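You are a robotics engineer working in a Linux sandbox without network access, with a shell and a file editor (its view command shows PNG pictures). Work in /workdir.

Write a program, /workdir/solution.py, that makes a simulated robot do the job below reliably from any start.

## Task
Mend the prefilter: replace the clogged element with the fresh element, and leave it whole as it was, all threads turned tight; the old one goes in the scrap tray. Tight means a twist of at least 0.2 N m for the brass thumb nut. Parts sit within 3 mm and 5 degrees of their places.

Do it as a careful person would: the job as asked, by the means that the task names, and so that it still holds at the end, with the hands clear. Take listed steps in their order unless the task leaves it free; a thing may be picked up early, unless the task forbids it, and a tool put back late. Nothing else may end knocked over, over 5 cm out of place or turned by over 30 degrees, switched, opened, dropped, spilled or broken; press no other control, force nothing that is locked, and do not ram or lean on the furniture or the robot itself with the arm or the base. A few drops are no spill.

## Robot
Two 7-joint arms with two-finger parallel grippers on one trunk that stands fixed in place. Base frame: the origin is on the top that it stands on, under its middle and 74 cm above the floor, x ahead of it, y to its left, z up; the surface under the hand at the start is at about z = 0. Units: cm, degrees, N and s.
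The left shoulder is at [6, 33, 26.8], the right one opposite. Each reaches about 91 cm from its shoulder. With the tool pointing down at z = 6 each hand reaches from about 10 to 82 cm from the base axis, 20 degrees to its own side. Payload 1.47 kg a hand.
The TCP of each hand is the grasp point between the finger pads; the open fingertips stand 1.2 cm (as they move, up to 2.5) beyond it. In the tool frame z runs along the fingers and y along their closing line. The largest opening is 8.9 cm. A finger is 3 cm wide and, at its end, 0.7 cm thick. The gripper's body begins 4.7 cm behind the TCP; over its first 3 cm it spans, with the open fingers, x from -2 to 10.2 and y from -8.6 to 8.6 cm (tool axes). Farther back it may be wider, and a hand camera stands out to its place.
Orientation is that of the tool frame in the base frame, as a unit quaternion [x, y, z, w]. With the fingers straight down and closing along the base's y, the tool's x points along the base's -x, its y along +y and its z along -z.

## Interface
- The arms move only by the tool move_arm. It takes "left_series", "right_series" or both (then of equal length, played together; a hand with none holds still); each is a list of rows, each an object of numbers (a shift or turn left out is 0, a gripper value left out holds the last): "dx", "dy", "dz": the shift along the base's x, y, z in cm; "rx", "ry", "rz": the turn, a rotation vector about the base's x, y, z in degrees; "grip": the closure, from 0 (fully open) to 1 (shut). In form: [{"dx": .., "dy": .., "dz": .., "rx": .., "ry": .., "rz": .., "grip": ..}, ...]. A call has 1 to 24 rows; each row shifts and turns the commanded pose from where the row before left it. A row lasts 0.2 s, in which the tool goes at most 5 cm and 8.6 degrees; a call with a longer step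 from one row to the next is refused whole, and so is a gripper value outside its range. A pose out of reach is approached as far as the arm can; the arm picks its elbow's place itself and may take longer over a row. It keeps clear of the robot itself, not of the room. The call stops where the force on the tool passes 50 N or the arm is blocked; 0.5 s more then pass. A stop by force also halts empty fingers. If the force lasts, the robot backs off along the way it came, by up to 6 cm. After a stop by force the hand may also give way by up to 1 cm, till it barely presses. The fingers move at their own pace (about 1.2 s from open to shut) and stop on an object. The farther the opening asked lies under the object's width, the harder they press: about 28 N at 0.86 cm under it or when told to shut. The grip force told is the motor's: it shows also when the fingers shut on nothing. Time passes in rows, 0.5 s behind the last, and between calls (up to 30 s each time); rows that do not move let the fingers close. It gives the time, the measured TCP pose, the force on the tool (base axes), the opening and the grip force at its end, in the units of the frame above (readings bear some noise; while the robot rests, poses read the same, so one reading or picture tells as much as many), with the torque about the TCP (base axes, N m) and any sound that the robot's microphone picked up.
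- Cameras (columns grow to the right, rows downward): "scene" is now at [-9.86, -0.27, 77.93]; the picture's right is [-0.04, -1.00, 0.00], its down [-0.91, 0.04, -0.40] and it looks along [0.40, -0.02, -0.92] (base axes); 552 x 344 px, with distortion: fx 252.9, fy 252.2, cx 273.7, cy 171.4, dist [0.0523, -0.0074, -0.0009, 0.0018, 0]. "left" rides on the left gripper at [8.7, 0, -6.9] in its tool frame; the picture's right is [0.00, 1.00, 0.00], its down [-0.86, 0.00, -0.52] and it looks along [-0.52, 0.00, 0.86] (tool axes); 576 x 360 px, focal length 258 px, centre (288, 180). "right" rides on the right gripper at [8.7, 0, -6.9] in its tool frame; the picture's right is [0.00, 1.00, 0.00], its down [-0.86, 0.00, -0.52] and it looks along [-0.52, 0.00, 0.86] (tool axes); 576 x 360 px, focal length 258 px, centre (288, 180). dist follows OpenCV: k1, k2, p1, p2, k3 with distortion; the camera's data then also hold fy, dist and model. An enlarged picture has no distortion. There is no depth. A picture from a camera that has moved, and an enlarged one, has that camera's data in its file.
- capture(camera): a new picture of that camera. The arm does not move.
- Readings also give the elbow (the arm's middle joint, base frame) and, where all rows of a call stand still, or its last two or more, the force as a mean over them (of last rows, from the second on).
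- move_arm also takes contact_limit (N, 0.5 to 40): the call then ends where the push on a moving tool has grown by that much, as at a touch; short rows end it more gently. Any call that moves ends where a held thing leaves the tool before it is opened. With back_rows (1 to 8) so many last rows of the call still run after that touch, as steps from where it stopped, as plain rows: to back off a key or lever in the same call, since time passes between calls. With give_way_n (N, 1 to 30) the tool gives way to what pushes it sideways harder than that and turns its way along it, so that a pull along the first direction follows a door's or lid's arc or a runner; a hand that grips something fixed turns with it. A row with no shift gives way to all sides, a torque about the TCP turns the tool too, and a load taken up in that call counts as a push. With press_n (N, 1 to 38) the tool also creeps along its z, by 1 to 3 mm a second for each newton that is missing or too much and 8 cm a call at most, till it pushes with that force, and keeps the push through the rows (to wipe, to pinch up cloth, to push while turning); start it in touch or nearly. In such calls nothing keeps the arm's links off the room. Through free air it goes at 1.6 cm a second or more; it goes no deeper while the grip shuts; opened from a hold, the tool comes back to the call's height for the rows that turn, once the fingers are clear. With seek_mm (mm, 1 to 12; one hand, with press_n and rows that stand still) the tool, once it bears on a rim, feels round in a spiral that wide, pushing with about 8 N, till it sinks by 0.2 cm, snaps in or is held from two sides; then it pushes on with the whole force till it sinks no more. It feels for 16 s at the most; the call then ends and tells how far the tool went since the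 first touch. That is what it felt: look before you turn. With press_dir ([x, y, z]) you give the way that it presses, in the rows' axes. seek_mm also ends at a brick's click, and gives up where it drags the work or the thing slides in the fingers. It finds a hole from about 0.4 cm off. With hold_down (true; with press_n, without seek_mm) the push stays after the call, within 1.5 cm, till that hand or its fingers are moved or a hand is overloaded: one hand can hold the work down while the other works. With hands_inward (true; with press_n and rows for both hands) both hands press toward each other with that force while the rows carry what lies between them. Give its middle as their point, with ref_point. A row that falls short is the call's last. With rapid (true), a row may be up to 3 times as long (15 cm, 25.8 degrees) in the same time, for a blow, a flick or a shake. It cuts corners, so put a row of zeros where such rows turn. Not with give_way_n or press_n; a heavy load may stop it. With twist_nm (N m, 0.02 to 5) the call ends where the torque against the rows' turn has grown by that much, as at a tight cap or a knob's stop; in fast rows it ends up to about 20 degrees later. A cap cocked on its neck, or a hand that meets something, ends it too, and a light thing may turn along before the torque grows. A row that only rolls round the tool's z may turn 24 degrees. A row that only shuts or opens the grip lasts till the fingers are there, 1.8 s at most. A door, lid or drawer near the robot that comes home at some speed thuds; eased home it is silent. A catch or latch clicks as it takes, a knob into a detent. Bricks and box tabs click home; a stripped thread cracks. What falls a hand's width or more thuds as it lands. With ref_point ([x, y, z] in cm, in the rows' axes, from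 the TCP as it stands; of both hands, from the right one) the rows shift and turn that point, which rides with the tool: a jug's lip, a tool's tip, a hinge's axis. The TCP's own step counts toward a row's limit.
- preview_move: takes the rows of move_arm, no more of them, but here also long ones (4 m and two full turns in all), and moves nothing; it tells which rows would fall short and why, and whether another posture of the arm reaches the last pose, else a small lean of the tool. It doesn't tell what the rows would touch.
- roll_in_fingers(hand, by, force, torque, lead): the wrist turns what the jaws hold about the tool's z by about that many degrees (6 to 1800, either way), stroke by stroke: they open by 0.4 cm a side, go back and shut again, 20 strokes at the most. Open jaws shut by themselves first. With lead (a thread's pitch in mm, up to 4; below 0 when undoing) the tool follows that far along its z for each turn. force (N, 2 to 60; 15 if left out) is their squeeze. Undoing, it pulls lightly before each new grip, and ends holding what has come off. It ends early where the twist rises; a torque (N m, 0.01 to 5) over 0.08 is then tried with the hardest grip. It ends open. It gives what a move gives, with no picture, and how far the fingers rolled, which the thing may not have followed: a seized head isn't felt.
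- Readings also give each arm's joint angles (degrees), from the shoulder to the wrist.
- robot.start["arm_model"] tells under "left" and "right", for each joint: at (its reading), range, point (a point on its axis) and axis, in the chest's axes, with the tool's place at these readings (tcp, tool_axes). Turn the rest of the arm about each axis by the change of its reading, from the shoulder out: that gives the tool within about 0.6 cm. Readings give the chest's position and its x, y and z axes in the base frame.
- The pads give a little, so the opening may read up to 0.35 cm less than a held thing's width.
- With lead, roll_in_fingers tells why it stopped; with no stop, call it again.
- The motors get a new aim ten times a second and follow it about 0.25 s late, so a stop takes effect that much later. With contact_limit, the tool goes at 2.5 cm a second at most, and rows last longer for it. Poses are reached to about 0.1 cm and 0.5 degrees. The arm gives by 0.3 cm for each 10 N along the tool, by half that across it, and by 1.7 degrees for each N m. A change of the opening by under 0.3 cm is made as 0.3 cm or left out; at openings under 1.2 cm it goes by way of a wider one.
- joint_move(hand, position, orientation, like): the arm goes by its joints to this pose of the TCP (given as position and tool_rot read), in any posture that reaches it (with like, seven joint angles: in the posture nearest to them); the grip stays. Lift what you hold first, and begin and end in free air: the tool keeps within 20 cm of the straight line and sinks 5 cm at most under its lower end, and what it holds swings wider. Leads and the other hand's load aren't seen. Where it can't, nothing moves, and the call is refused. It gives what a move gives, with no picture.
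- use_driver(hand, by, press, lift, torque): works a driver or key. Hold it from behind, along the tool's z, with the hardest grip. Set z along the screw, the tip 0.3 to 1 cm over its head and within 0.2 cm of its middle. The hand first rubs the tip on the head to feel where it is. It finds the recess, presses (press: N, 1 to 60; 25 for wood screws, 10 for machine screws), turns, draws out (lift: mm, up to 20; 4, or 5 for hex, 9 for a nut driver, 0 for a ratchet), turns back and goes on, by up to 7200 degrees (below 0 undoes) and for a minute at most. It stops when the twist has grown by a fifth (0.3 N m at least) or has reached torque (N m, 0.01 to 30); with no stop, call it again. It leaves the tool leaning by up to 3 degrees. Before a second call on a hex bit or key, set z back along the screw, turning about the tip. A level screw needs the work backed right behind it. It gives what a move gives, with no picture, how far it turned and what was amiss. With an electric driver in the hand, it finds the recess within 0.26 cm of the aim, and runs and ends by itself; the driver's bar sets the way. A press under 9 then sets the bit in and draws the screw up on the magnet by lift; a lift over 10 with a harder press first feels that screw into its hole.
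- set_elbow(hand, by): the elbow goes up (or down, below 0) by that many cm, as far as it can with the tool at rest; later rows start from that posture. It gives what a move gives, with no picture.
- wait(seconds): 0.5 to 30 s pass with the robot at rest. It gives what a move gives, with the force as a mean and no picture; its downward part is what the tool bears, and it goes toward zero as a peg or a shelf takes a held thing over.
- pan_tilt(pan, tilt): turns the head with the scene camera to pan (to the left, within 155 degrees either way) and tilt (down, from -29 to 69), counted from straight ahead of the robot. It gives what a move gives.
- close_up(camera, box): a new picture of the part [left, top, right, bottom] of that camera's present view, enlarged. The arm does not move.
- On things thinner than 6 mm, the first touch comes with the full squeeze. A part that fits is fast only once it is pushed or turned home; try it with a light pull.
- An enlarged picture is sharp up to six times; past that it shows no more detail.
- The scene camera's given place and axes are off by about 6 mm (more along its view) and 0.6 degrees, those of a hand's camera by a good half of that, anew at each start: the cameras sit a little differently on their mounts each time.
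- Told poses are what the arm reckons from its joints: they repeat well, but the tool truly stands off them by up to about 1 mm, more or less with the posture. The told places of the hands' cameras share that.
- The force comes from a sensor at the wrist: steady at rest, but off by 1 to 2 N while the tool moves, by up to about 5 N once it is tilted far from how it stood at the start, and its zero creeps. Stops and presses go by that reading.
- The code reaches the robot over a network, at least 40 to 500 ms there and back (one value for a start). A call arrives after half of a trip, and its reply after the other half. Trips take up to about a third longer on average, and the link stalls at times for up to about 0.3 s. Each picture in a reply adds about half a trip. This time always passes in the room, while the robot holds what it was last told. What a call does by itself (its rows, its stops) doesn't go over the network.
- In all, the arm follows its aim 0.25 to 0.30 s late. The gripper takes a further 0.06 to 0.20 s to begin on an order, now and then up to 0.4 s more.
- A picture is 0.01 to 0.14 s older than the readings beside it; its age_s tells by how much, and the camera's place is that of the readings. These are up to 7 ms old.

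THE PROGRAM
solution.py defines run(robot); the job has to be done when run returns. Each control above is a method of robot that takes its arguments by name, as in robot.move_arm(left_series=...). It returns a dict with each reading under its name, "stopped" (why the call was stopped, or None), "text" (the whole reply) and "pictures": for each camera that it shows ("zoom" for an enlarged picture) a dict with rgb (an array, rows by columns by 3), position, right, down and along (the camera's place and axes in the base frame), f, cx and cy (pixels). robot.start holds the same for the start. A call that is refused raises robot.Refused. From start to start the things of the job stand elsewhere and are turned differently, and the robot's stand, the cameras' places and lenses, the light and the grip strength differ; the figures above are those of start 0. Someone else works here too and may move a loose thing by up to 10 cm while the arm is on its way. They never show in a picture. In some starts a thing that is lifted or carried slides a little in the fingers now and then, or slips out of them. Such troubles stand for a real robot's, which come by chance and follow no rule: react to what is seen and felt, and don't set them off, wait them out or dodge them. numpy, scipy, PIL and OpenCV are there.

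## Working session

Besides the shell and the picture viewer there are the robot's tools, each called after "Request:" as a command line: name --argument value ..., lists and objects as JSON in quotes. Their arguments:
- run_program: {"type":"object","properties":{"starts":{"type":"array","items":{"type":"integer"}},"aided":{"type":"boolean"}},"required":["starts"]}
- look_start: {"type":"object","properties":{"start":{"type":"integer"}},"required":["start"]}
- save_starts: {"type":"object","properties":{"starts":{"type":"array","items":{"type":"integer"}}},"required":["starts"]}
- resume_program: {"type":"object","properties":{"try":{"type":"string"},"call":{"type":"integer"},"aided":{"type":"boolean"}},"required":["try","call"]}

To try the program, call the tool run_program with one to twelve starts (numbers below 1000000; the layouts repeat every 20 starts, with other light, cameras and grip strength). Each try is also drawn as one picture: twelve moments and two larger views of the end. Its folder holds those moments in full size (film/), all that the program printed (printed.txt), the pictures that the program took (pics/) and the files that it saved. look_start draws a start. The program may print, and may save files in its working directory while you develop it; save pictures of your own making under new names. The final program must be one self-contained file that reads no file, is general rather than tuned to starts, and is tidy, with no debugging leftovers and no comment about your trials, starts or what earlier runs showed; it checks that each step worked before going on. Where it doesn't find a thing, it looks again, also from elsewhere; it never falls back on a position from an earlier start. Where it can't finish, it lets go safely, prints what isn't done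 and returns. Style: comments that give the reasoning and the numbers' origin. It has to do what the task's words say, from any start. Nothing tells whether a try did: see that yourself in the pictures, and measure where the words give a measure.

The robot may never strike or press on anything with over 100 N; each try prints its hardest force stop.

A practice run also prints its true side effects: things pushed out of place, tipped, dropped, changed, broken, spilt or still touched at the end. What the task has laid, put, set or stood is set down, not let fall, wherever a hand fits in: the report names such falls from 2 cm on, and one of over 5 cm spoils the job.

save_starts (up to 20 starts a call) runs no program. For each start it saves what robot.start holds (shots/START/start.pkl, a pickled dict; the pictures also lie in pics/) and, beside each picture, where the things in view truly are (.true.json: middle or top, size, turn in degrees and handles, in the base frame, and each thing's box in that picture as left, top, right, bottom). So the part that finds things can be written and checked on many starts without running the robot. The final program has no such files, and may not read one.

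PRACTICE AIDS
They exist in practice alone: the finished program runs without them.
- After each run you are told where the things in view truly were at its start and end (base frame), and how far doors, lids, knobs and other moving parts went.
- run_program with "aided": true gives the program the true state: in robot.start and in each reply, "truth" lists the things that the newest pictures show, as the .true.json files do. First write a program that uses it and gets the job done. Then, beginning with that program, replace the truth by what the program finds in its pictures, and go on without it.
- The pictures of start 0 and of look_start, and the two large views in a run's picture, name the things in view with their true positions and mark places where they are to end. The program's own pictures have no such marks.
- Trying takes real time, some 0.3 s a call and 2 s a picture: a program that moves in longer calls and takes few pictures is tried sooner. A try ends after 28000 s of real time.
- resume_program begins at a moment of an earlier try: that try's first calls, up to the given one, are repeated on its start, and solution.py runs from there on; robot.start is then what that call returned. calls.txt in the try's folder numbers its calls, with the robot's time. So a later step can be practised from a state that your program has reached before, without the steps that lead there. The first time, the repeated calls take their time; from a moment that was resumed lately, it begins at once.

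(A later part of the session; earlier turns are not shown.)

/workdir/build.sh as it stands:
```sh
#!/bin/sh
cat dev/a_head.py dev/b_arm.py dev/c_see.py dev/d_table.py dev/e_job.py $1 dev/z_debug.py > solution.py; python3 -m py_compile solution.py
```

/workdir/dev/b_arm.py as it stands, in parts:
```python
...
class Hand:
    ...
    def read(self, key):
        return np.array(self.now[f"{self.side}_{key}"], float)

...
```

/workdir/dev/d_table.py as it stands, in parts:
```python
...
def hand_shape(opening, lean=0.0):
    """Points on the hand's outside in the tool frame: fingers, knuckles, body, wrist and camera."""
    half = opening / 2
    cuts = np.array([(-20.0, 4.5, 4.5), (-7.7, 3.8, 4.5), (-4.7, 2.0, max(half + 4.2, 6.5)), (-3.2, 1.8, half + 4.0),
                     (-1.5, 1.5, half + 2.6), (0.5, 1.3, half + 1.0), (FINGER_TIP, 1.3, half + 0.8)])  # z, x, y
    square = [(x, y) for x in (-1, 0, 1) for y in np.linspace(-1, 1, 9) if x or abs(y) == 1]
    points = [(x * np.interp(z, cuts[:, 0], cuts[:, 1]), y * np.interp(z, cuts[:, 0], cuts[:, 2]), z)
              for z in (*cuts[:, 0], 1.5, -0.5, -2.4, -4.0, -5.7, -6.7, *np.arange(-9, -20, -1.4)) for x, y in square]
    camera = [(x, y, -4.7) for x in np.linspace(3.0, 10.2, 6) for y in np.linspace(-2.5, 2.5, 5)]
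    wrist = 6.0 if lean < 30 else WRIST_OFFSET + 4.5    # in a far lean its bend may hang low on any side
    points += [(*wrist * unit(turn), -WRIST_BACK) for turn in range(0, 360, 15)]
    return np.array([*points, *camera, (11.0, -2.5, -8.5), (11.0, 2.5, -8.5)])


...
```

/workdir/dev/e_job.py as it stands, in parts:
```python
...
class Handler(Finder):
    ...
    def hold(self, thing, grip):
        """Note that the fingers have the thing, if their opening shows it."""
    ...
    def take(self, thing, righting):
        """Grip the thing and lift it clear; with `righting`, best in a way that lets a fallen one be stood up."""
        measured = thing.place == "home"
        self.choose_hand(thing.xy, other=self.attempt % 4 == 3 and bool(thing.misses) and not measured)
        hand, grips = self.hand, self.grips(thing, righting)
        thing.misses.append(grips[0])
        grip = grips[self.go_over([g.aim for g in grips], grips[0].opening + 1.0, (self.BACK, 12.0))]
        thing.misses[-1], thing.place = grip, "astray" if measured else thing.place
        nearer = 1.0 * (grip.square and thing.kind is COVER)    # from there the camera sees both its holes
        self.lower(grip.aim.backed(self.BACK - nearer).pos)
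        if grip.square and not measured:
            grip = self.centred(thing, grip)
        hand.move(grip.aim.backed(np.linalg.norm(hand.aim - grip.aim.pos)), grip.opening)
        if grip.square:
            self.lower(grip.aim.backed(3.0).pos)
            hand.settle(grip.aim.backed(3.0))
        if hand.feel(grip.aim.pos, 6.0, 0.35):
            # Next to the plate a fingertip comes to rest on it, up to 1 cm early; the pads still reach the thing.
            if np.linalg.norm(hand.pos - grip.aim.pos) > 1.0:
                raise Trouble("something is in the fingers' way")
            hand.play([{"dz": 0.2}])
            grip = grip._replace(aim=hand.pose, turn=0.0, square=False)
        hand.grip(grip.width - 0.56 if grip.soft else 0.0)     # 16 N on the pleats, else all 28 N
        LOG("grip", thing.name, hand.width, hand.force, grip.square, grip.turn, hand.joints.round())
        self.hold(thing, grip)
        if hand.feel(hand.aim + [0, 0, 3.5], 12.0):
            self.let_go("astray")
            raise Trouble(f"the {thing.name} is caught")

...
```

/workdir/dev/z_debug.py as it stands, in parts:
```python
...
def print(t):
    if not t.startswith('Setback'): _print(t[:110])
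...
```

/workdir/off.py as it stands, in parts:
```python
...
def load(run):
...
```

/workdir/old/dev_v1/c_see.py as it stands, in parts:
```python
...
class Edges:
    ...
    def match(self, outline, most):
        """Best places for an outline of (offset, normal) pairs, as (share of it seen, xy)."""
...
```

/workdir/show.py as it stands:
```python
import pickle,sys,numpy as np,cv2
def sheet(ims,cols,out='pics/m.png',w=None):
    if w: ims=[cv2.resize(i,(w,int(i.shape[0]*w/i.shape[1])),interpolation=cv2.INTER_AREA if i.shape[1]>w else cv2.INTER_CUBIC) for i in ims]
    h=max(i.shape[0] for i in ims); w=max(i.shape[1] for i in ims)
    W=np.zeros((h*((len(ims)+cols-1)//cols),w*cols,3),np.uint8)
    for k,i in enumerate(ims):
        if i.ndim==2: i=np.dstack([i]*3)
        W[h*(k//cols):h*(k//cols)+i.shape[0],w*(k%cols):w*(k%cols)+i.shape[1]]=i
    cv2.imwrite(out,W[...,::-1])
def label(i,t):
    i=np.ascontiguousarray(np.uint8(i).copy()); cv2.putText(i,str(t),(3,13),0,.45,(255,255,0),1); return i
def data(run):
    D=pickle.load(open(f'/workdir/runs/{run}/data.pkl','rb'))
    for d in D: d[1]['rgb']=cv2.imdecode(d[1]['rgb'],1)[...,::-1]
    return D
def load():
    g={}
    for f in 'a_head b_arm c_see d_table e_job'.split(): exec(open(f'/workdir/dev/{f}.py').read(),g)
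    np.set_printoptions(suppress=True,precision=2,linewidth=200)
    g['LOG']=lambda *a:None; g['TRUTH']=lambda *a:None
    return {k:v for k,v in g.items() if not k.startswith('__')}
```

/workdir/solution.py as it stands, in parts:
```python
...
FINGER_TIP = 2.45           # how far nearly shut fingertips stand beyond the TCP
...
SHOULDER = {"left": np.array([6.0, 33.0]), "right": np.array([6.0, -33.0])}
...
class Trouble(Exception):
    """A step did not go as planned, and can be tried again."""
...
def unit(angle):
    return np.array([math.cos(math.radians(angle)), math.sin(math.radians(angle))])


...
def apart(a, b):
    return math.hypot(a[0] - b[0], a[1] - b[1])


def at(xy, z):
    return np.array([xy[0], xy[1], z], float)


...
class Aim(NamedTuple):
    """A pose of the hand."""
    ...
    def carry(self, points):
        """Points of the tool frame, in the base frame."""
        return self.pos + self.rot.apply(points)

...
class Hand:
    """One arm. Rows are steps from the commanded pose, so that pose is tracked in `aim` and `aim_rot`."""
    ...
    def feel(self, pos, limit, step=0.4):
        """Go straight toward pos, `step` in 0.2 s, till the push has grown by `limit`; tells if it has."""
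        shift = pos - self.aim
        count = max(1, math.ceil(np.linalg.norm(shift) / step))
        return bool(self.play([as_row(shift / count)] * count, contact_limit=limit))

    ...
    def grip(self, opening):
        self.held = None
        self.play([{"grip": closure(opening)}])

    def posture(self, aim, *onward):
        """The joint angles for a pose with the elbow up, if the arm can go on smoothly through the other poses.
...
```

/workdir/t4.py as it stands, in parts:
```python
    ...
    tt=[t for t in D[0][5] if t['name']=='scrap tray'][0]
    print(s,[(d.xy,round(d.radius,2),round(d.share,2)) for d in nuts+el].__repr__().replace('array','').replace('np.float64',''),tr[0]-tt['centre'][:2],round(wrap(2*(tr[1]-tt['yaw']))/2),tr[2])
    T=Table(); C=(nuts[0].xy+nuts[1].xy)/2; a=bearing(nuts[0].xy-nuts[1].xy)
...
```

```bash
cd /workdir && python3 sm.py 061 900; grep -n -B12 -A3 "slipped" runs/061_start335/log.txt | cut -c1-220 | head -70
```

```text
== 061_start330  491  995.6 The filter is mended.
||p | p | G p | G p ex+21 | ex+31 G i i ex+13 | ex+32 G i | ex+29 G i i i | ex+31 G i ||ex+22 |
== 061_start331  490  999.7 The filter is mended.
||p | p+0.9 | G p | G p ex+22 | ex+29 G i ex+21 | ex+26 G i | ex+33 G i | ex+31 G i ||ex+22 |
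== 061_start332  498 1062.8 The filter is mended.
||p | p | G p | G p ex+22 | ex+30 G i ex+20 | ex+29 G i | ex+29 G i | ex+31 G i ||ex+22 |
== 061_start333  653 1278.6 The filter is mended.
||p | p | G p | G p+1.0 ex+22 | ex+27 G i ex+20 | ex+33 G i | ex+31 [264 the first nut is no longer where it was seen] ex-100!(29,26,0.9,t0) ex+31 g <312 stopped in row 7 (left hand): the held thing left the tool; the > ex+25t50 g <343 stopped in row 8 (left hand): the held thing left the tool; the > ex+28t54 g pL ex+26t54 g50 p ex+30 G i | ex+31 G i ||ex+23 |
== 061_start334  474  947.7 The filter is mended.
||p | p | G p | G p ex+21 | ex+30 G i ex+21 | ex+34 G i | ex+30 G i | ex+31 G i ||ex+22 |
== 061_start335  792 1632.5 Not done: fit the second nut; tighten the nuts; see that the clogged e
||p | p | G p | G p ex+22 | ex+24 G i ex+20 | ex+29 G i | ex+32 G i | ex+32 G <345 stopped in row 4 (right hand): the held thing left the tool; the> ex+29t180 ex+30t180 g77 p ex+22t90 g [398 the fingers missed the second nut] ex-100!(28,22,1.3,t90) ex+24t90 g p <464  (11.90 -6.10 38.09) (74.50 57.90 16.10 20.30 -34.30 118.60 -53.> <464 right hand out of reach, approached as far as the arm can: row 6> ex+20t90 g ex-100!(30,22,0.9,t0) ex+29t50 g ex-100!(23,16,0.9,t0) ex-100!(26,10,11.3,t0) [616 the second nut is not in sight] ex-100!(23,16,0.9,t0) ex-100!(26,10,11.3,t0) [701 the second nut is not in sight] ex-100!(23,16,0.9,t0) ex-100!(26,10,11.3,t0) [786 the second nut is not in sight]
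== 061_start336  504  928.7 The filter is mended.
||p | p | G p | G p ex+22 | ex+29 G i ex+21 | ex+30 G i | ex+31 G i | ex+31 G i ||ex+23 |
== 061_start337  480 1001.9 The filter is mended.
||p | p | G p | G p ex+22 | ex+29 G i ex+20 | ex+28 G i | ex+24 G i | ex+31 G i ||ex+22 |
== 061_start338  467 1039.7 The filter is mended.
||p | p | G p | G p ex+21 | ex+30 G i ex+21 | ex+27 G i | ex+29 G i | ex+30 G i ||ex+22 |
== 061_start339  490 1090.3 The filter is mended.
||p | p | G p | G p ex+21 | ex+18 G i ex+20 | ex+33 G i | ex+14 G i | ex+32 G i ||ex+22 |
== 061_start342  493  895.1 The filter is mended.
||p | p | G p | G p ex+20 | ex+26 G i ex+21 | ex+29 G i | ex+19 G i | ex+32 G i ||ex+21 |
== 061_start345  449  865.3 The filter is mended.
||p | p | G p | G p ex+23 | ex+30 G i ex+20 | ex+31 G i | ex+32 G i | ex+30 G i ||ex+23 |
93- 321  754.8 DONE fit the first nut
94- 322  754.8 go_over 0 ([30.26 21.13 17.30] -20.00 0.00) z 17.31 2
95- 326  760.1 go_over 0 ([25.81 26.44 17.30] 100.00 0.00) z 17.30 2
96- 330  768.9   guesses second nut [26.50 22.50] 2.31 ((0.29 [26.40 22.70 0.90 0.00 0.00]) (0.18 [26.00 22.80 0.90 0.00 180.00]) (0.18 [25.80 22.80 1.10 345.00 50.00]))
97- 330  768.9   guesses second nut [26.50 22.50] 2.31 ((0.31 [26.40 22.60 0.90 0.00 0.00]) (0.21 [26.60 22.40 1.10 120.00 50.00]) (0.20 [26.70 22.60 1.10 165.00 50.00]))
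98- 330  768.9 examine second nut right 0.32 [26.46 22.64 0.97 0.00 0.00 0.00] (TRUE (26.50 22.60 0.90) -118.00 0) ((0.31 0) (0.25 17) (0.22 28) (0.17 191) (0.16 175) (0.14 50) (0.12 50))
99- 330  768.9   grips ((0.01 5 0.00 0.00) (0.02 -10 0.00 0.00) (0.04 20 0.00 0.00) (0.05 -25 0.00 0.00))
100- 331  768.9 go_over 0 ([26.46 22.64 2.75] 75.00 0.00) z 17.30 2
101- 334  778.1 centred second nut [26.46 22.64 1.80] (([26.47 22.63] 0.82 True))
102- 342  792.1 grip second nut 2.52 [0.50 -0.30 0.10] True 0.00 [73.00 38.00 -4.00 97.00 4.00 45.00 -8.00]
103- 344  795.0 go_over 0 ([26.35 10.12 14.15] 148.73 0.00) z 17.60 2
104- 345  797.5    ! move_arm stopped in row 4 (right hand): the held thing left the tool; the commanded pose is now the measured one
105: 345  797.5 TROUBLE it slipped out of the fingers
106- 347  799.6 go_over 0 ([25.33 26.41 17.30] 107.00 0.00) z 17.30 2
107- 350  802.4 go_over 0 ([30.40 21.68 17.30] -13.00 0.00) z 17.30 2
108- 352  808.0   guesses second nut [26.50 22.58] 2.31 ((-0.16 [25.40 20.30 1.30 270.00 90.00]) (-0.17 [25.50 20.30 1.10 270.00 50.00]) (-0.20 [25.30 20.30 1.50 105.00 140.00]))
--
163- 464 1044.6    ! move_arm right hand out of reach, approached as far as the arm can: row 6 (row 6: the arm is stretched; short by 1.5 cm and 0.0 degrees)
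164- 466 1048.1 repose ([27.73 22.93 30.00] 126.48 0.00) [69.00 26.00 0.00 71.00 -0.00 83.00 -58.00] [69.00 26.00 -1.00 70.00 0.00 84.00 -58.00] [12.00 -17.00 51.00]
165- 467 1048.1 go_over 0 ([26.72 23.88 17.30] 134.00 0.00) z 17.30 2
166- 470 1050.8 go_over 0 ([33.38 21.97 17.30] 14.00 0.00) z 17.30 2
167- 473 1057.7   guesses second nut [29.50 21.00] 2.31 ((0.13 [29.70 21.50 1.30 30.00 90.00]) (0.03 [29.90 21.70 1.50 135.00 140.00]) (0.02 [29.80 21.90 1.50 315.00 140.00]))
168- 473 1057.7   guesses second nut [29.50 21.00] 2.31 ((0.18 [29.50 21.50 1.30 30.00 90.00]) (0.15 [29.60 21.50 1.50 45.00 140.00]) (0.15 [29.60 21.90 1.10 300.00 50.00]))
169- 473 1057.7 examine second nut right 0.20 [29.63 21.56 1.46 35.46 90.00 0.00] (TRUE (29.60 21.50 1.30) -53.00 90) ((0.20 90) (0.08 0) (0.06 47) (0.04 159) (0.03 148) (0.02 93) (0.02 151))
170- 473 1057.7   grips ((2.36 -31 0 0) (2.37 -31 -33 90) (2.60 0 0 0) (2.60 -1 0 0))
171- 474 1057.7 go_over 0 ([29.92 21.77 2.65] 35.46 0) z 17.30 2
172- 479 1074.3 grip second nut 2.52 [-0.10 0.20 -0.10] False 0 [78.00 40.00 -14.00 96.00 13.00 46.00 23.00]
173- 481 1077.2 go_over 0 ([38.20 19.68 2.65] 148.24 0) z 17.50 2
174- 482 1083.8    ! move_arm heard: thud | stopped in row 4 (right hand): the held thing left the tool; the commanded pose is now the measured one
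175: 482 1083.8 TROUBLE it slipped out of the fingers
176- 488 1095.7 repose ([30.00 -14.00 42.00] 38.37 0.00) [38.00 -30.00 -0.00 113.00 -0.00 97.00 -0.00] [37.00 -30.00 1.00 113.00 0.00 97.00 -0.00] [-2.00 -39.00 55.00]
177- 489 1095.7 go_over 0 ([33.98 21.86 17.30] 1.00 0.00) z 19.30 2
178- 494 1102.9 go_over 0 ([27.92 25.22 17.30] 121.00 0.00) z 17.30 2
--
181- 498 1111.0 examine second nut right -1.00 [29.98 21.79 0.90 0.00 0.00 0.00] (TRUE (23.40 15.20 1.10) -114.00 50) ()
182- 504 1122.6 repose ([30.00 -14.00 42.00] 38.37 0.00) [38.00 -30.00 -0.00 113.00 -0.00 97.00 -0.00] [36.00 -30.00 2.00 113.00 1.00 97.00 -1.00] [-2.00 -39.00 55.00]
183- 506 1122.6   guesses second nut [15.59 -16.58] 5.00 ()
184- 507 1122.6   guesses second nut [23.46 15.21] 5.00 ((0.19 [23.50 15.10 1.10 45.00 50.00]) (0.10 [23.70 15.00 1.10 165.00 50.00]) (0.10 [23.20 15.00 1.50 0.00 140.00]))
185- 508 1122.6 go_over 0 ([27.24 13.81 17.30] -19.00 0.00) z 19.30 2
186- 512 1130.8 go_over 0 ([22.70 19.04 17.30] 101.00 0.00) z 17.30 2
187- 517 1139.8   guesses second nut [23.46 15.11] 2.31 ((0.27 [23.50 15.10 1.10 45.00 50.00]) (0.22 [23.60 15.60 1.10 270.00 50.00]) (0.22 [23.30 15.40 1.10 345.00 50.00]))
188- 517 1139.8   guesses second nut [23.46 15.11] 2.31 ((0.30 [23.50 15.20 1.10 45.00 50.00]) (0.23 [23.90 15.30 1.10 165.00 50.00]) (0.21 [23.70 15.30 0.90 0.00 0.00]))
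189- 517 1139.8 examine second nut right 0.29 [23.40 15.18 1.05 39.54 50.00 0.00] (TRUE (23.40 15.20 1.10) -114.00 50) ((0.29 50) (0.22 11) (0.22 0) (0.21 31) (0.17 162) (0.13 47) (0.12 50))
190- 517 1139.8   grips ((4.34 29 -25 0) (4.37 44 -25 0) (4.51 14 -25 0) (4.73 59 0 0))
191- 518 1139.8 go_over 0 ([23.47 16.13 3.05] 99.54 -25) z 17.62 2
192- 524 1158.3 grip second nut 1.52 [-0.90 4.10 9.60] False 0 [58.00 45.00 23.00 87.00 -26.00 77.00 -10.00]
193: 525 1161.2 TROUBLE it slipped out of the fingers
194- 527 1166.2    ! move_arm heard: thud, thud, thud, thud
195- 531 1173.0 repose ([23.09 18.62 30.00] 99.54 0.00) [72.00 13.00 0.00 89.00 -0.00 78.00 -28.00] [70.00 13.00 2.00 89.00 -0.00 78.00 -28.00] [10.00 -22.00 54.00]
196- 535 1180.1 repose ([30.00 -14.00 42.00] 38.37 0.00) [38.00 -30.00 -0.00 113.00 -0.00 97.00 -0.00] [38.00 -30.00 -0.00 113.00 0.00 97.00 -0.00] [-2.00 -39.00 55.00]
```

```bash
cd /workdir && sed -n '108,195p' runs/061_start335/log.txt | grep -v guesses | cut -c1-240; cat t11.py
```

```text
 352  808.0 examine second nut right 0.29 [25.57 18.54 0.97 249.41 175.33 0.00] (TRUE (25.60 18.50 0.90) 94.00 180) ((0.28 181) (0.22 1) (0.06 90))
 353  808.0 go_over 0 ([29.47 17.64 17.30] -13.00 0.00) z 17.30 2
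 356  812.0 go_over 0 ([24.40 22.36 17.30] 107.00 0.00) z 17.30 2
 358  817.6 examine second nut right 0.30 [25.53 18.53 0.82 290.46 180.80 0.00] (TRUE (25.60 18.50 0.90) 94.00 180) ((0.30 180) (0.30 180) (0.30 181) (0.25 0) (0.25 0) (0.18 39) (0.18 39))
 358  817.6   grips ((0.89 11 -15 77) (0.90 26 -15 77) (1.01 0 -15 77) (1.12 -4 -15 77))
 359  817.6 go_over 0 ([25.63 19.17 2.95] 80.46 -15) z 17.55 2
 365  836.0 grip second nut 2.52 [0.00 -0.20 -0.30] False 77 [74.00 42.00 -4.00 88.00 -0.00 64.00 -10.00]
 367  838.9 go_over 0 ([26.30 21.76 2.55] 23.38 62) z 30.00 2
 370  850.8 repose ([26.30 21.76 30.00] 23.38 62) [84.00 4.00 -0.00 118.00 -78.00 52.00 111.00] [89.00 4.00 -5.00 118.00 -78.00 52.00 110.00] [7.00 -26.00 56.00]
 373  866.8 put_down second nut right [28.00 22.50 1.46] -0.04 -46.29 62 [88.00 37.00 -5.00 116.00 -101.00 50.00 151.00] 3.09
 378  880.7 repose ([21.84 19.84 30.00] 23.38 0.00) [73.00 15.00 0.00 87.00 -0.00 79.00 50.00] [72.00 15.00 2.00 87.00 -1.00 79.00 50.00] [10.00 -21.00 54.00]
 379  880.7 go_over 0 ([31.90 21.60 17.30] -13.00 0.00) z 17.30 2
 382  883.8 go_over 0 ([26.83 26.33 17.30] 107.00 0.00) z 17.30 2
 384  889.3 examine second nut right 0.22 [27.70 22.38 1.29 24.54 90.00 0.00] (TRUE (27.70 22.40 1.30) 114.00 90) ((0.21 90) (0.09 50) (0.08 0) (0.08 90) (0.05 156) (0.04 153) (0.02 180))
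 384  889.3   grips ((1.88 -44 -33 90) (2.39 -44 0 0) (2.60 -1 0 0) (2.60 1 0 0))
 385  889.3    ? preview right hand would fall short: row 4, 5, 6, 7 (row 4: the arm is stretched; short by 1.2 cm and 21.0 degrees; another posture of the arm reaches the last pose)
 386  889.3    ? preview right hand would fall short: row 4, 5, 6, 7, 8 (row 4: the arm is stretched; short by 0.1 cm and 21.0 degrees; another posture of the arm reaches the last pose)
 387  889.3    ? preview right hand would fall short: row 5, 6, 7, 8 (row 5: the arm is stretched; short by 0.1 cm and 21.0 degrees; another posture of the arm reaches the last pose)
 388  889.3    ? preview right hand would fall short: row 6, 7, 8 (row 6: the arm is stretched; short by 2.7 cm and 7.0 degrees; another posture of the arm reaches the last pose)
 389  889.3    ? preview right hand would fall short: row 3, 4, 5, 6, 7, 8 (row 3: the arm is stretched; short by 0.5 cm and 5.0 degrees; another posture of the arm reaches the last pose)
 390  889.3    ? preview right hand would fall short: row 4, 5, 6, 7, 8, 9 (row 4: the arm is stretched; short by 0.1 cm and 21.0 degrees; another posture of the arm reaches the last pose)
 391  889.3    ? preview right hand would fall short: row 4, 5, 6, 7, 8, 9 (row 4: the arm is stretched; short by 0.1 cm and 13.0 degrees; another posture of the arm reaches the last pose)
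 392  889.3    ? preview right hand would fall short: row 7, 8, 9, 10 (row 7: the arm is stretched; short by 5.1 cm and 12.0 degrees; another posture of the arm reaches the last pose)
 393  889.3 go_over 1 ([28.02 22.53 2.65] 24.54 0) z 17.30 2
 398  912.4 grip second nut 0.00 [0.30 -0.20 -0.40] False 0 [66.00 39.00 3.00 96.00 -3.00 44.00 46.00]
 398  912.4 TROUBLE the fingers missed the second nut
 404  926.5 repose ([30.00 -14.00 42.00] 38.37 0.00) [38.00 -30.00 -0.00 113.00 -0.00 97.00 -0.00] [37.00 -30.00 1.00 113.00 0.00 97.00 -0.00] [-2.00 -39.00 55.00]
 405  926.5 go_over 0 ([31.68 21.96 17.30] -6.00 0.00) z 19.30 2
 410  934.1 go_over 0 ([26.07 26.03 17.30] 114.00 0.00) z 17.30 2
 417  945.9 examine second nut right -1.00 [27.70 22.38 1.29 24.54 90.00 0.00] (TRUE (19.60 25.90 1.30) 137.00 90) ()
 421  955.1 repose ([30.00 -14.00 42.00] 38.37 0.00) [38.00 -30.00 -0.00 113.00 -0.00 97.00 -0.00] [39.00 -30.00 -0.00 113.00 -0.00 97.00 0.00] [-2.00 -39.00 55.00]
 425  955.1 go_over 0 ([23.25 26.76 17.30] 14.00 0.00) z 19.30 2
 430  964.9 go_over 0 ([21.51 17.52 17.30] 174.00 0.00) z 17.30 2
 438  978.5 examine second nut right 0.24 [19.54 25.91 1.44 225.00 90.00 0.00] (TRUE (19.60 25.90 1.30) 137.00 90) ((0.23 90) (0.16 44) (0.15 3) (0.15 -5) (0.13 50) (0.09 39) (0.09 140))
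 438  978.5   grips ((3.03 -92 -25 0) (3.20 73 45 0) (3.23 88 45 0) (3.53 -92 -25 0))
 439  978.5 go_over 0 ([20.08 25.45 3.05] -15.00 -25) z 17.62 2
 449 1005.8 grip second nut 1.80 [-0.70 0.00 0.30] False 0 [55.00 44.00 18.00 92.00 17.00 50.00 71.00]
 451 1008.6    ? preview right hand would fall short: row 6 (row 6: the arm is stretched; short by 1.4 cm and 20.0 degrees; another posture of the arm reaches the last pose)
 452 1008.6    ? preview right hand would fall short: row 6, 7, 8, 9 (row 6: the arm is stretched; short by 0.2 cm and 25.0 degrees; another posture of the arm reaches the last pose)
 453 1008.6    ? preview right hand would fall short: row 8 (row 8: the arm is stretched; short by 0.1 cm and 24.0 degrees; another posture of the arm reaches the last pose)
 454 1008.6 go_over 0 ([29.36 21.70 3.05] 126.48 -25) z 18.17 3
 460 1034.7 put_down second nut right [29.50 21.00 1.29] -0.00 59.61 -25 [61.00 53.00 21.00 74.00 -37.00 77.00 -35.00] 0.06
 464 1044.6    ! elbow low (11.90 -6.10 38.09) (74.50 57.90 16.10 20.30 -34.30 118.60 -53.60)
 464 1044.6    ! move_arm right hand out of reach, approached as far as the arm can: row 6 (row 6: the arm is stretched; short by 1.5 cm and 0.0 degrees)
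 466 1048.1 repose ([27.73 22.93 30.00] 126.48 0.00) [69.00 26.00 0.00 71.00 -0.00 83.00 -58.00] [69.00 26.00 -1.00 70.00 0.00 84.00 -58.00] [12.00 -17.00 51.00]
 467 1048.1 go_over 0 ([26.72 23.88 17.30] 134.00 0.00) z 17.30 2
 470 1050.8 go_over 0 ([33.38 21.97 17.30] 14.00 0.00) z 17.30 2
 473 1057.7 examine second nut right 0.20 [29.63 21.56 1.46 35.46 90.00 0.00] (TRUE (29.60 21.50 1.30) -53.00 90) ((0.20 90) (0.08 0) (0.06 47) (0.04 159) (0.03 148) (0.02 93) (0.02 151))
 473 1057.7   grips ((2.36 -31 0 0) (2.37 -31 -33 90) (2.60 0 0 0) (2.60 -1 0 0))
 474 1057.7 go_over 0 ([29.92 21.77 2.65] 35.46 0) z 17.30 2
 479 1074.3 grip second nut 2.52 [-0.10 0.20 -0.10] False 0 [78.00 40.00 -14.00 96.00 13.00 46.00 23.00]
 481 1077.2 go_over 0 ([38.20 19.68 2.65] 148.24 0) z 17.50 2
 482 1083.8    ! move_arm heard: thud | stopped in row 4 (right hand): the held thing left the tool; the commanded pose is now the measured one
 482 1083.8 TROUBLE it slipped out of the fingers
 488 1095.7 repose ([30.00 -14.00 42.00] 38.37 0.00) [38.00 -30.00 -0.00 113.00 -0.00 97.00 -0.00] [37.00 -30.00 1.00 113.00 0.00 97.00 -0.00] [-2.00 -39.00 55.00]
 489 1095.7 go_over 0 ([33.98 21.86 17.30] 1.00 0.00) z 19.30 2
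 494 1102.9 go_over 0 ([27.92 25.22 17.30] 121.00 0.00) z 17.30 2
 498 1111.0 examine second nut right -1.00 [29.98 21.79 0.90 0.00 0.00 0.00] (TRUE (23.40 15.20 1.10) -114.00 50) ()
 504 1122.6 repose ([30.00 -14.00 42.00] 38.37 0.00) [38.00 -30.00 -0.00 113.00 -0.00 97.00 -0.00] [36.00 -30.00 2.00 113.00 1.00 97.00 -1.00] [-2.00 -39.00 55.00]
 508 1122.6 go_over 0 ([27.24 13.81 17.30] -19.00 0.00) z 19.30 2
 512 1130.8 go_over 0 ([22.70 19.04 17.30] 101.00 0.00) z 17.30 2
 517 1139.8 examine second nut right 0.29 [23.40 15.18 1.05 39.54 50.00 0.00] (TRUE (23.40 15.20 1.10) -114.00 50) ((0.29 50) (0.22 11) (0.22 0) (0.21 31) (0.17 162) (0.13 47) (0.12 50))
 517 1139.8   grips ((4.34 29 -25 0) (4.37 44 -25 0) (4.51 14 -25 0) (4.73 59 0 0))
 518 1139.8 go_over 0 ([23.47 16.13 3.05] 99.54 -25) z 17.62 2
 524 1158.3 grip second nut 1.52 [-0.90 4.10 9.60] False 0 [58.00 45.00 23.00 87.00 -26.00 77.00 -10.00]
 525 1161.2 TROUBLE it slipped out of the fingers
 527 1166.2    ! move_arm heard: thud, thud, thud, thud
 531 1173.0 repose ([23.09 18.62 30.00] 99.54 0.00) [72.00 13.00 0.00 89.00 -0.00 78.00 -28.00] [70.00 13.00 2.00 89.00 -0.00 78.00 -28.00] [10.00 -22.00 54.00]
from show import *
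import sys
D=data(sys.argv[1]); a,b=int(sys.argv[2]),int(sys.argv[3])
ims=[label(d[1]['rgb'],d[0]) for d in D if a<=d[0]<=b]
print(len(ims)); sheet(ims[:int(sys.argv[4]) if len(sys.argv)>4 else 12],3,w=576)
```

```bash
cd /workdir && grep -n "" runs/061_start333/log.txt | sed -n '76,150p' | grep -v guesses | cut -c1-220; sed -n '518,530p' runs/061_start335/calls.txt | cut -c1-300
```

```text
76: 253  526.7 go_over 0 ([33.50 25.50 17.30] 0.00 0.00) z 17.30 2
77: 256  529.1 go_over 0 ([27.50 28.96 17.30] 120.00 0.00) z 17.30 2
80: 259  534.9 examine first nut right 0.31 [29.44 25.50 0.97 10.93 0.00 0.00] (TRUE (29.40 25.50 0.90) -115.00 0) ((0.31 4) (0.30 -3) (0.30 6) (0.18 50) (0.17 191) (0.15 175) (0.13 50))
81: 259  534.9   grips ((0.08 -42 0.00 0.00) (0.11 3 0.00 0.00) (0.11 -57 0.00 0.00) (0.12 -12 0.00 0.00))
82: 260  534.9 go_over 0 ([29.44 25.50 2.75] 25.93 0.00) z 17.30 2
83: 264  545.5 centred first nut [29.44 25.50 1.80] ()
84: 264  545.5 TROUBLE the first nut is no longer where it was seen
85: 267  550.2 go_over 0 ([33.41 25.99 17.30] 7.00 0.00) z 17.30 2
86: 271  553.1 go_over 0 ([27.03 28.70 17.30] 127.00 0.00) z 17.30 2
89: 274  558.8 examine first nut right -1.00 [29.44 25.50 0.90 10.93 0.00 0.00] (TRUE (33.30 32.00 0.90) -108.00 0) ()
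90: 275  558.8    ? preview right hand would fall short: row 2 (row 2: the arm is stretched; short by 3.6 cm and 0.0 degrees; no clear posture reaches the last pose from here; it does with the tool turned by [15.0, -2.0,
91: 276  558.8 go_over 0 ([28.00 6.00 36.00] 60.57 0.00) z 36.00 2
92: 280  566.4 repose ([30.00 -14.00 42.00] 38.37 0.00) [38.00 -30.00 -0.00 113.00 -0.00 97.00 0.00] [39.00 -30.00 -0.00 113.00 -0.00 97.00 0.00] [-2.00 -39.00 55.00]
96: 285  566.4 go_over 0 ([35.42 23.35 17.30] -13.00 0.00) z 17.30 2
97: 289  573.7 go_over 0 ([27.62 25.15 17.30] 167.00 0.00) z 17.30 2
100: 296  584.4 examine first nut right 0.31 [33.32 31.92 0.90 18.94 0.00 0.00] (TRUE (33.30 32.00 0.90) -108.00 0) ((0.31 0) (0.31 1) (0.31 1) (0.17 39) (0.17 170) (0.13 145) (0.13 50))
101: 303  596.5 repose ([30.00 -14.00 42.00] 38.37 0.00) [38.00 -30.00 -0.00 113.00 -0.00 97.00 0.00] [38.00 -30.00 0.00 113.00 -0.00 97.00 0.00] [-2.00 -39.00 55.00]
102: 304  598.3 repose ([11.00 82.00 32.00] 85.00 0.00) [-84.00 3.00 -0.00 99.00 0.00 79.00 1.00] [-92.00 2.00 9.00 99.00 -0.00 78.00 1.00] [6.00 39.00 56.00]
103: 305  600.5 repose ([36.00 48.00 36.00] 27.00 0.00) [-27.00 -27.00 0.00 121.00 0.00 86.00 0.00] [-26.00 -27.00 -1.00 121.00 -0.00 86.00 1.00] [-2.00 29.00 55.00]
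104: 305  600.5   grips ((0.02 -9 0.00 0.00) (0.05 -24 0.00 0.00) (0.08 -39 0.00 0.00) (0.11 -54 0.00 0.00))
105: 306  600.5 go_over 0 ([33.32 31.92 2.75] -11.06 0.00) z 17.30 2
106: 311  614.8 grip first nut 2.56 [0.20 -0.60 0.40] False 0.00 [-8.00 -10.00 12.00 169.00 5.00 21.00 -12.00]
107: 312  616.6    ! move_arm stopped in row 7 (left hand): the held thing left the tool; the commanded pose is now the measured one
108: 312  616.6 TROUBLE it slipped out of the fingers
109: 318  628.4 repose ([11.00 82.00 32.00] 85.00 0.00) [-84.00 3.00 -0.00 99.00 0.00 79.00 1.00] [-73.00 3.00 -12.00 99.00 1.00 79.00 0.00] [7.00 40.00 56.00]
110: 319  631.0 repose ([-22.00 78.00 32.00] 122.00 0.00) [-122.00 10.00 -0.00 89.00 0.00 80.00 0.00] [-118.00 10.00 -4.00 89.00 1.00 81.00 -1.00] [1.00 42.00 55.00]
111: 320  631.0 go_over 0 ([36.43 23.49 17.30] -6.00 0.00) z 17.30 2
112: 324  636.3 go_over 0 ([25.52 28.31 17.30] 94.00 0.00) z 17.30 2
115: 328  642.5 examine first nut right 0.25 [32.74 32.27 1.05 107.91 52.55 0.00] (TRUE (32.60 32.40 1.10) -136.00 50) ((0.25 52) (0.25 50) (0.25 53) (0.13 0) (0.10 37) (0.07 50) (0.04 45))
116: 329  642.5    ? preview right hand would fall short: row 2 (row 2: the arm is stretched; short by 2.0 cm and 0.0 degrees; no clear posture reaches the last pose from here; it does with the tool turned by [15.0, 1.0,
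117: 330  642.5 go_over 0 ([28.00 6.00 36.00] 60.57 0.00) z 36.00 2
118: 334  651.7 repose ([30.00 -14.00 42.00] 38.37 0.00) [38.00 -30.00 -0.00 113.00 -0.00 97.00 0.00] [38.00 -30.00 -0.00 113.00 0.00 97.00 -0.00] [-2.00 -39.00 55.00]
119: 335  654.2 repose ([11.00 82.00 32.00] 85.00 0.00) [-84.00 3.00 -0.00 99.00 0.00 79.00 1.00] [-93.00 2.00 9.00 99.00 -0.00 78.00 1.00] [6.00 39.00 56.00]
120: 336  657.3 repose ([36.00 48.00 36.00] 27.00 0.00) [-27.00 -27.00 0.00 121.00 0.00 86.00 0.00] [-26.00 -27.00 -1.00 121.00 -0.00 86.00 1.00] [-2.00 29.00 55.00]
121: 336  657.3   grips ((1.64 -71 0 0) (1.80 1 0 0) (1.81 4 0 0) (1.82 -11 0 0))
122: 337  657.3 go_over 0 ([32.65 32.53 2.65] -72.09 0) z 17.30 2
123: 342  672.6 grip first nut 2.56 [0.20 -0.30 0.40] False 0 [6.00 -11.00 -6.00 170.00 -4.00 21.00 -68.00]
124: 343  674.8    ! move_arm stopped in row 8 (left hand): the held thing left the tool; the commanded pose is now the measured one
125: 343  674.8 TROUBLE it slipped out of the fingers
126: 349  689.4 repose ([11.00 82.00 32.00] 85.00 0.00) [-84.00 3.00 -0.00 99.00 0.00 79.00 1.00] [-74.00 3.00 -11.00 99.00 0.00 79.00 1.00] [7.00 40.00 56.00]
127: 350  692.1 repose ([-22.00 78.00 32.00] 122.00 0.00) [-122.00 10.00 -0.00 89.00 0.00 80.00 0.00] [-118.00 10.00 -4.00 90.00 1.00 80.00 -0.00] [1.00 42.00 55.00]
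128: 351  692.1 go_over 0 ([33.82 23.61 17.30] -19.00 0.00) z 17.30 2
129: 356  699.4 go_over 0 ([25.36 28.01 17.30] 101.00 0.00) z 17.30 2
132: 363  709.4 examine first nut right 0.28 [32.84 32.25 1.12 137.55 55.10 0.00] (TRUE (32.70 32.30 1.10) -127.00 54) ((0.28 53) (0.14 -11) (0.13 75) (0.10 0) (0.09 47) (0.08 39) (0.01 90))
133: 364  709.4    ? preview right hand would fall short: row 2 (row 2: the arm is stretched; short by 1.8 cm and 0.0 degrees; no clear posture reaches the last pose from here; it does with the tool turned by [15.0, 3.0,
134: 365  709.4 go_over 0 ([28.00 6.00 36.00] 60.57 0.00) z 36.00 2
135: 369  718.6 repose ([30.00 -14.00 42.00] 38.37 0.00) [38.00 -30.00 -0.00 113.00 -0.00 97.00 0.00] [38.00 -30.00 0.00 113.00 0.00 97.00 0.00] [-2.00 -39.00 55.00]
136: 370  720.3 repose ([11.00 82.00 32.00] 85.00 0.00) [-84.00 3.00 -0.00 99.00 0.00 79.00 1.00] [-93.00 3.00 9.00 99.00 -1.00 79.00 2.00] [6.00 40.00 56.00]
137: 371  723.4 repose ([36.00 48.00 36.00] 27.00 0.00) [-27.00 -27.00 0.00 121.00 0.00 86.00 0.00] [-26.00 -27.00 -1.00 121.00 -0.00 86.00 1.00] [-2.00 29.00 55.00]
138: 371  723.4   grips ((1.58 -41 0 0) (1.80 1 0 0) (1.81 4 0 0) (1.82 -11 0 0))
139: 372  723.4 go_over 0 ([32.64 32.43 2.65] -42.45 0) z 17.30 2
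140: 377  738.0 grip first nut 2.52 [0.10 -0.50 0.70] False 0 [-0.00 -11.00 2.00 170.00 1.00 21.00 -42.00]
141: 379  740.5 go_over 0 ([37.07 1.76 2.65] -105.46 0) z 17.50 2
142: 383  758.9 put_down first nut left [37.00 1.50 1.12] 0.02 -60.30 0 [26.00 17.00 18.00 135.00 -10.00 29.00 -53.00] 4.00
143: 389  773.9 repose ([11.00 82.00 32.00] 85.00 0.00) [-84.00 3.00 -0.00 99.00 0.00 79.00 1.00] [-75.00 2.00 -10.00 99.00 0.00 79.00 0.00] [7.00 39.00 56.00]
144: 390  775.9 repose ([-22.00 78.00 32.00] 122.00 0.00) [-122.00 10.00 -0.00 89.00 0.00 80.00 0.00] [-119.00 10.00 -3.00 90.00 1.00 80.00 -1.00] [1.00 42.00 55.00]
145: 391  775.9 go_over 0 ([37.63 5.45 17.30] 81.00 0.00) z 17.30 2
146: 394  779.3 go_over 0 ([40.11 -1.02 17.30] -39.00 0.00) z 19.30 2
149: 398  785.8 examine first nut right 0.26 [37.09 1.56 1.20 77.55 52.55 0.00] (TRUE (37.00 1.60 1.10) 174.00 54) ((0.26 55) (0.18 0) (0.16 6) (0.14 39) (0.14 90) (0.11 118) (0.10 47))
150: 398  785.8   grips ((0.72 30 -15 50) (2.37 30 0 0) (2.86 30 0 0) (2.90 45 0 0))
518 1142.6 s preview_move
519 1143.9 s move_arm
520 1145.9 s move_arm
521 1150.8 s move_arm
522 1152.2 s move_arm
523 1156.5 s move_arm
524 1158.3 s move_arm
525 1161.2 s move_arm
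526 1163.0 s move_arm
527 1166.2 s move_arm
528 1167.5 s move_arm
529 1169.7 s move_arm
530 1170.9 s move_arm
```

```bash
cd /workdir && python3 t11.py 061_start335 500 545 6; ls runs/061_start335 runs/061_start335/film | head -40
```

```text
7
runs/061_start335:
calls.txt
data.pkl
film
film.png
log.txt
pics
printed.txt
solution.py

runs/061_start335/film:
00_0s.png
01_55s.png
02_115s.png
03_185s.png
04_300s.png
05_465s.png
06_641s.png
07_834s.png
08_1009s.png
09_1184s.png
10_1365s.png
11_1633s.png
```

View /workdir/pics/m.png

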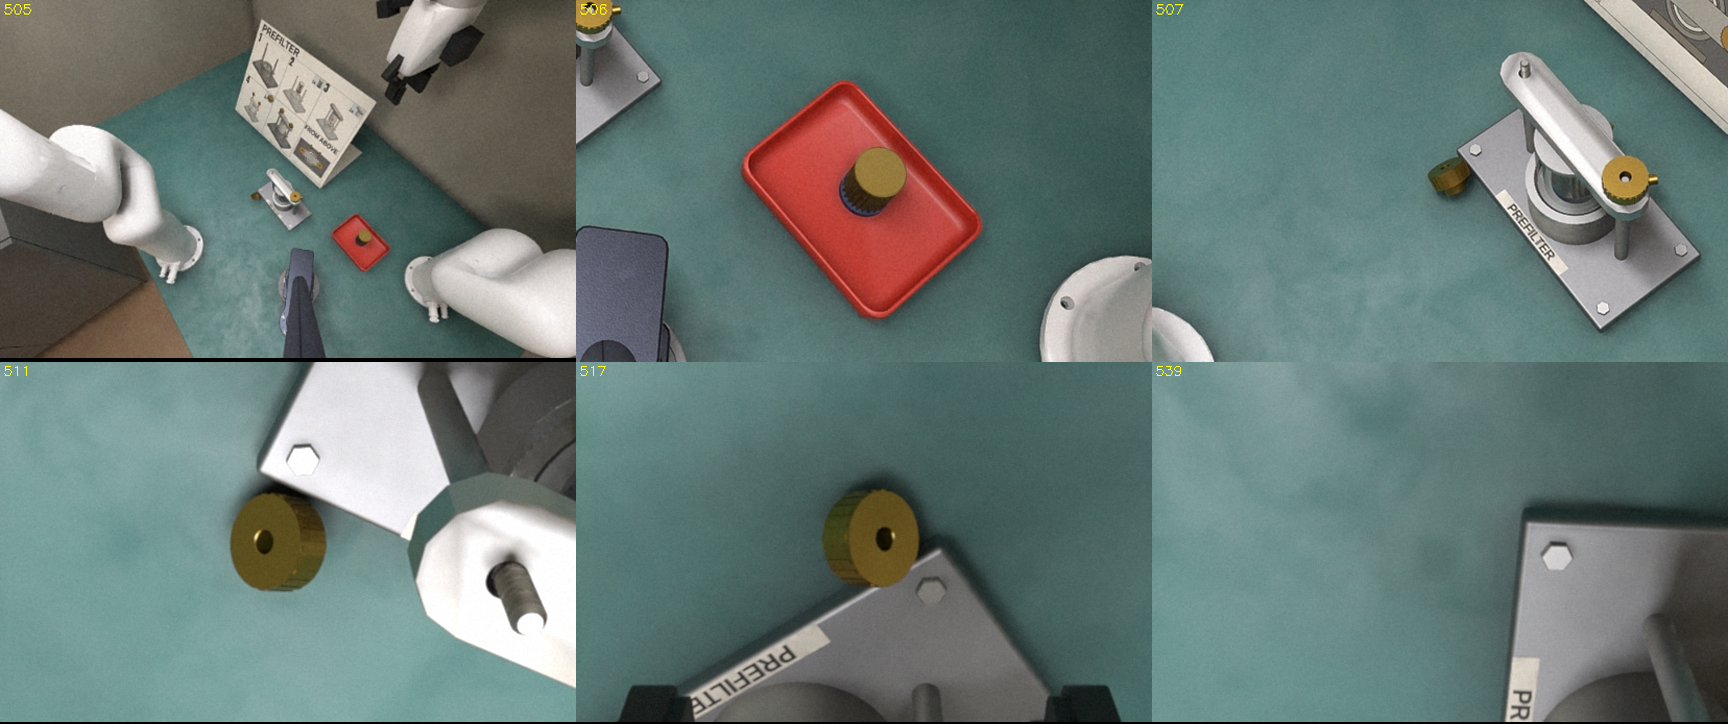

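```bash
cd /workdir && cat > t44.py <<'E'
import glob,re,numpy as np,collections
rows=[]
for f in sorted(glob.glob('runs/0[4-6]*/log.txt')):
    L=open(f).read().split('\n')
    for i,l in enumerate(L):
        m=re.match(r'\s*(\d+)\s+[\d.]+ grip (.*?) ([\d.]+) \[(.*?)\] (True|False) (\S+)',l)
        if not m: continue
        c=int(m[1]); F=np.array([float(x) for x in m[4].split()]); w=float(m[3])
        out='ok'
        for l2 in L[i+1:i+8]:
            m2=re.match(r'\s*(\d+)\s+[\d.]+ (.*)',l2)
            if not m2: continue
            if m2[2].startswith('INJECT'): out='inj'; break
            if m2[2].startswith('TROUBLE'):
                d=int(m2[1])-c
                out=('miss' if 'missed' in m2[2] else 'lift' if d<=1 else 'carry')
                if 'left the tool' in ' '.join(L[i+1:i+3]): out+='*'
                break
            if m2[2].startswith(('put_down','insert')): break
        rows.append((f[5:18],c,m[2].split()[-1],w,F,m[5],out))
print(len(rows))
for kind in ('nut','element','cover'):
    C=collections.defaultdict(collections.Counter)
    for r in rows:
        if r[2]==kind and r[5]=='False' and r[3]>0.3: C[(round(r[3]*5)/5, bool(np.linalg.norm(r[4])>5))][r[6]]+=1
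    print(kind)
    for k in sorted(C): print('  ',k,dict(C[k]))
for r in rows:
    if r[5]=='False' and (r[6]=='lift' or np.linalg.norm(r[4])>5) and r[3]>.3: print(r)
E
python3 t44.py | cut -c1-150
```

```text
752
nut
   (1.6, True) {'lift': 1}
   (1.8, False) {'ok': 4, 'carry': 1, 'carry*': 1}
   (2.4, False) {'ok': 1}
   (2.6, False) {'ok': 38, 'carry*': 6, 'lift*': 3}
   (2.8, False) {'ok': 3}
   (3.2, False) {'ok': 1}
element
   (3.0, False) {'ok': 4}
   (3.2, False) {'ok': 36, 'carry': 1, 'carry*': 1}
   (3.8, True) {'miss': 2}
   (4.0, True) {'miss': 3}
   (5.0, False) {'ok': 10}
   (5.2, False) {'ok': 1}
cover
   (1.2, False) {'ok': 5}
   (2.8, False) {'ok': 9, 'lift*': 1}
   (2.8, True) {'ok': 1}
   (3.0, False) {'ok': 8}
   (3.0, True) {'ok': 1}
   (4.6, False) {'ok': 16, 'inj': 2, 'miss': 3}
   (4.8, False) {'ok': 30, 'carry*': 2, 'carry': 4, 'inj': 3}
   (4.8, True) {'ok': 2}
('058_start265/', 439, 'cover', 2.91, array([ 0.3, -3.1,  5.4]), 'False', 'ok')
('059_start262/', 473, 'cover', 4.75, array([ 0.7, -1.6,  4.9]), 'False', 'ok')
('059_start265/', 159, 'cover', 2.8, array([1.7, 3.3, 6.9]), 'False', 'ok')
('059_start272/', 281, 'element', 3.87, array([-3.3, 10.7, -0.7]), 'False', 'miss')
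('059_start272/', 323, 'element', 3.87, array([-3.6,  9.3,  1.1]), 'False', 'miss')
('059_start272/', 387, 'element', 3.92, array([-3.1,  6.1,  4.9]), 'False', 'miss')
('059_start272/', 478, 'element', 3.92, array([-2.4,  5.8, -1.4]), 'False', 'miss')
('059_start272/', 601, 'element', 3.92, array([-2.7,  5.7, -0.9]), 'False', 'miss')
('059_start276/', 604, 'cover', 4.76, array([ 1.3, -4.7,  3.7]), 'False', 'ok')
('061_start335/', 524, 'nut', 1.52, array([-0.9,  4.1,  9.6]), 'False', 'lift')
```

```bash
cd /workdir && python3 - <<'E'
p='dev/d_table.py'; s=open(p).read()
a='''    camera = [(x, y, -4.7)'''
b='''    points += [(x, side * (half + y), FINGER_TIP)       # the tips' faces, and what they pass over as they shut
               for x in (-0.65, 0.0, 0.65) for y in (-0.9, 0.0, 0.8) for side in (-1, 1)]
    camera = [(x, y, -4.7)'''
assert a in s; s=s.replace(a,b); open(p,'w').write(s)
p='dev/e_job.py'; s=open(p).read()
a='''        hand.grip(grip.width - 0.56 if grip.soft else 0.0)     # 16 N on the pleats, else all 28 N
'''
b='''        free = hand.force
        hand.grip(grip.width - 0.56 if grip.soft else 0.0)     # 16 N on the pleats, else all 28 N
'''
assert a in s; s=s.replace(a,b)
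a='''        self.hold(thing, grip)
        if hand.feel(hand.aim + [0, 0, 3.5], 12.0):'''
b='''        if math.dist(hand.force, free) > 5.0 and hand.width < grip.width - 0.3:    # lifted like this, it may shoot off
            raise Trouble(f"the {thing.name} is pinched askew against something")
        self.hold(thing, grip)
        if hand.feel(hand.aim + [0, 0, 3.5], 12.0):'''
assert a in s; s=s.replace(a,b); open(p,'w').write(s)
E
./build.sh; cat > t45.py <<'E'
import pickle,glob,types,numpy as np
import solution as S
st=pickle.load(open(sorted(glob.glob('shots/*/start.pkl'))[0],'rb'))
rob=types.SimpleNamespace(start=st)
h=S.Hand(rob,'right',lambda p:100.)
print(st['arm_model']['right']['range'])
sh=S.SHOULDER['right']
for lean in (-33,-25,-15,0,25):
  for roll in (0,-45,-90):
    out=[]
    for z in (3,17.5):
      best=None
      for r in np.arange(44,80,1.0):
        a=S.Aim(S.at(sh+r*S.unit(65),z),65+roll,lean)
        if h.posture(a): best=(r,round(S.apart(a.carry([0,0,-S.WRIST_BACK]),sh),1))
      out.append(best)
    print(lean,roll,out)
E
python3 t45.py 2>&1 | sed 's/np.float64//g'
```

```text
[[-175.0, 175.0], [-116.0, 118.0], [-175.0, 175.0], [-3.0, 181.0], [-175.0, 175.0], [-95.0, 178.0], [-175.0, 175.0]]
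-33 0 [((58.0), 71.5), ((56.0), 69.5)]
-33 -45 [((61.0), 71.2), ((60.0), 70.2)]
-33 -90 [((71.0), 72.3), ((70.0), 71.3)]
-25 0 [((61.0), 71.4), ((59.0), 69.4)]
-25 -45 [((64.0), 71.8), ((62.0), 69.8)]
-25 -90 [((71.0), 71.8), ((70.0), 70.8)]
-15 0 [((66.0), 72.4), ((63.0), 69.4)]
-15 -45 [((67.0), 71.7), ((65.0), 69.7)]
-15 -90 [((72.0), 72.3), ((70.0), 70.3)]
0 0 [((72.0), 72.0), ((70.0), 70.0)]
0 -45 [((72.0), 72.0), ((70.0), 70.0)]
0 -90 [((72.0), 72.0), ((70.0), 70.0)]
25 0 [((79.0), 68.6), ((79.0), 68.6)]
25 -45 [((79.0), 72.0), ((78.0), 71.0)]
25 -90 [((71.0), 71.8), ((70.0), 70.8)]
```

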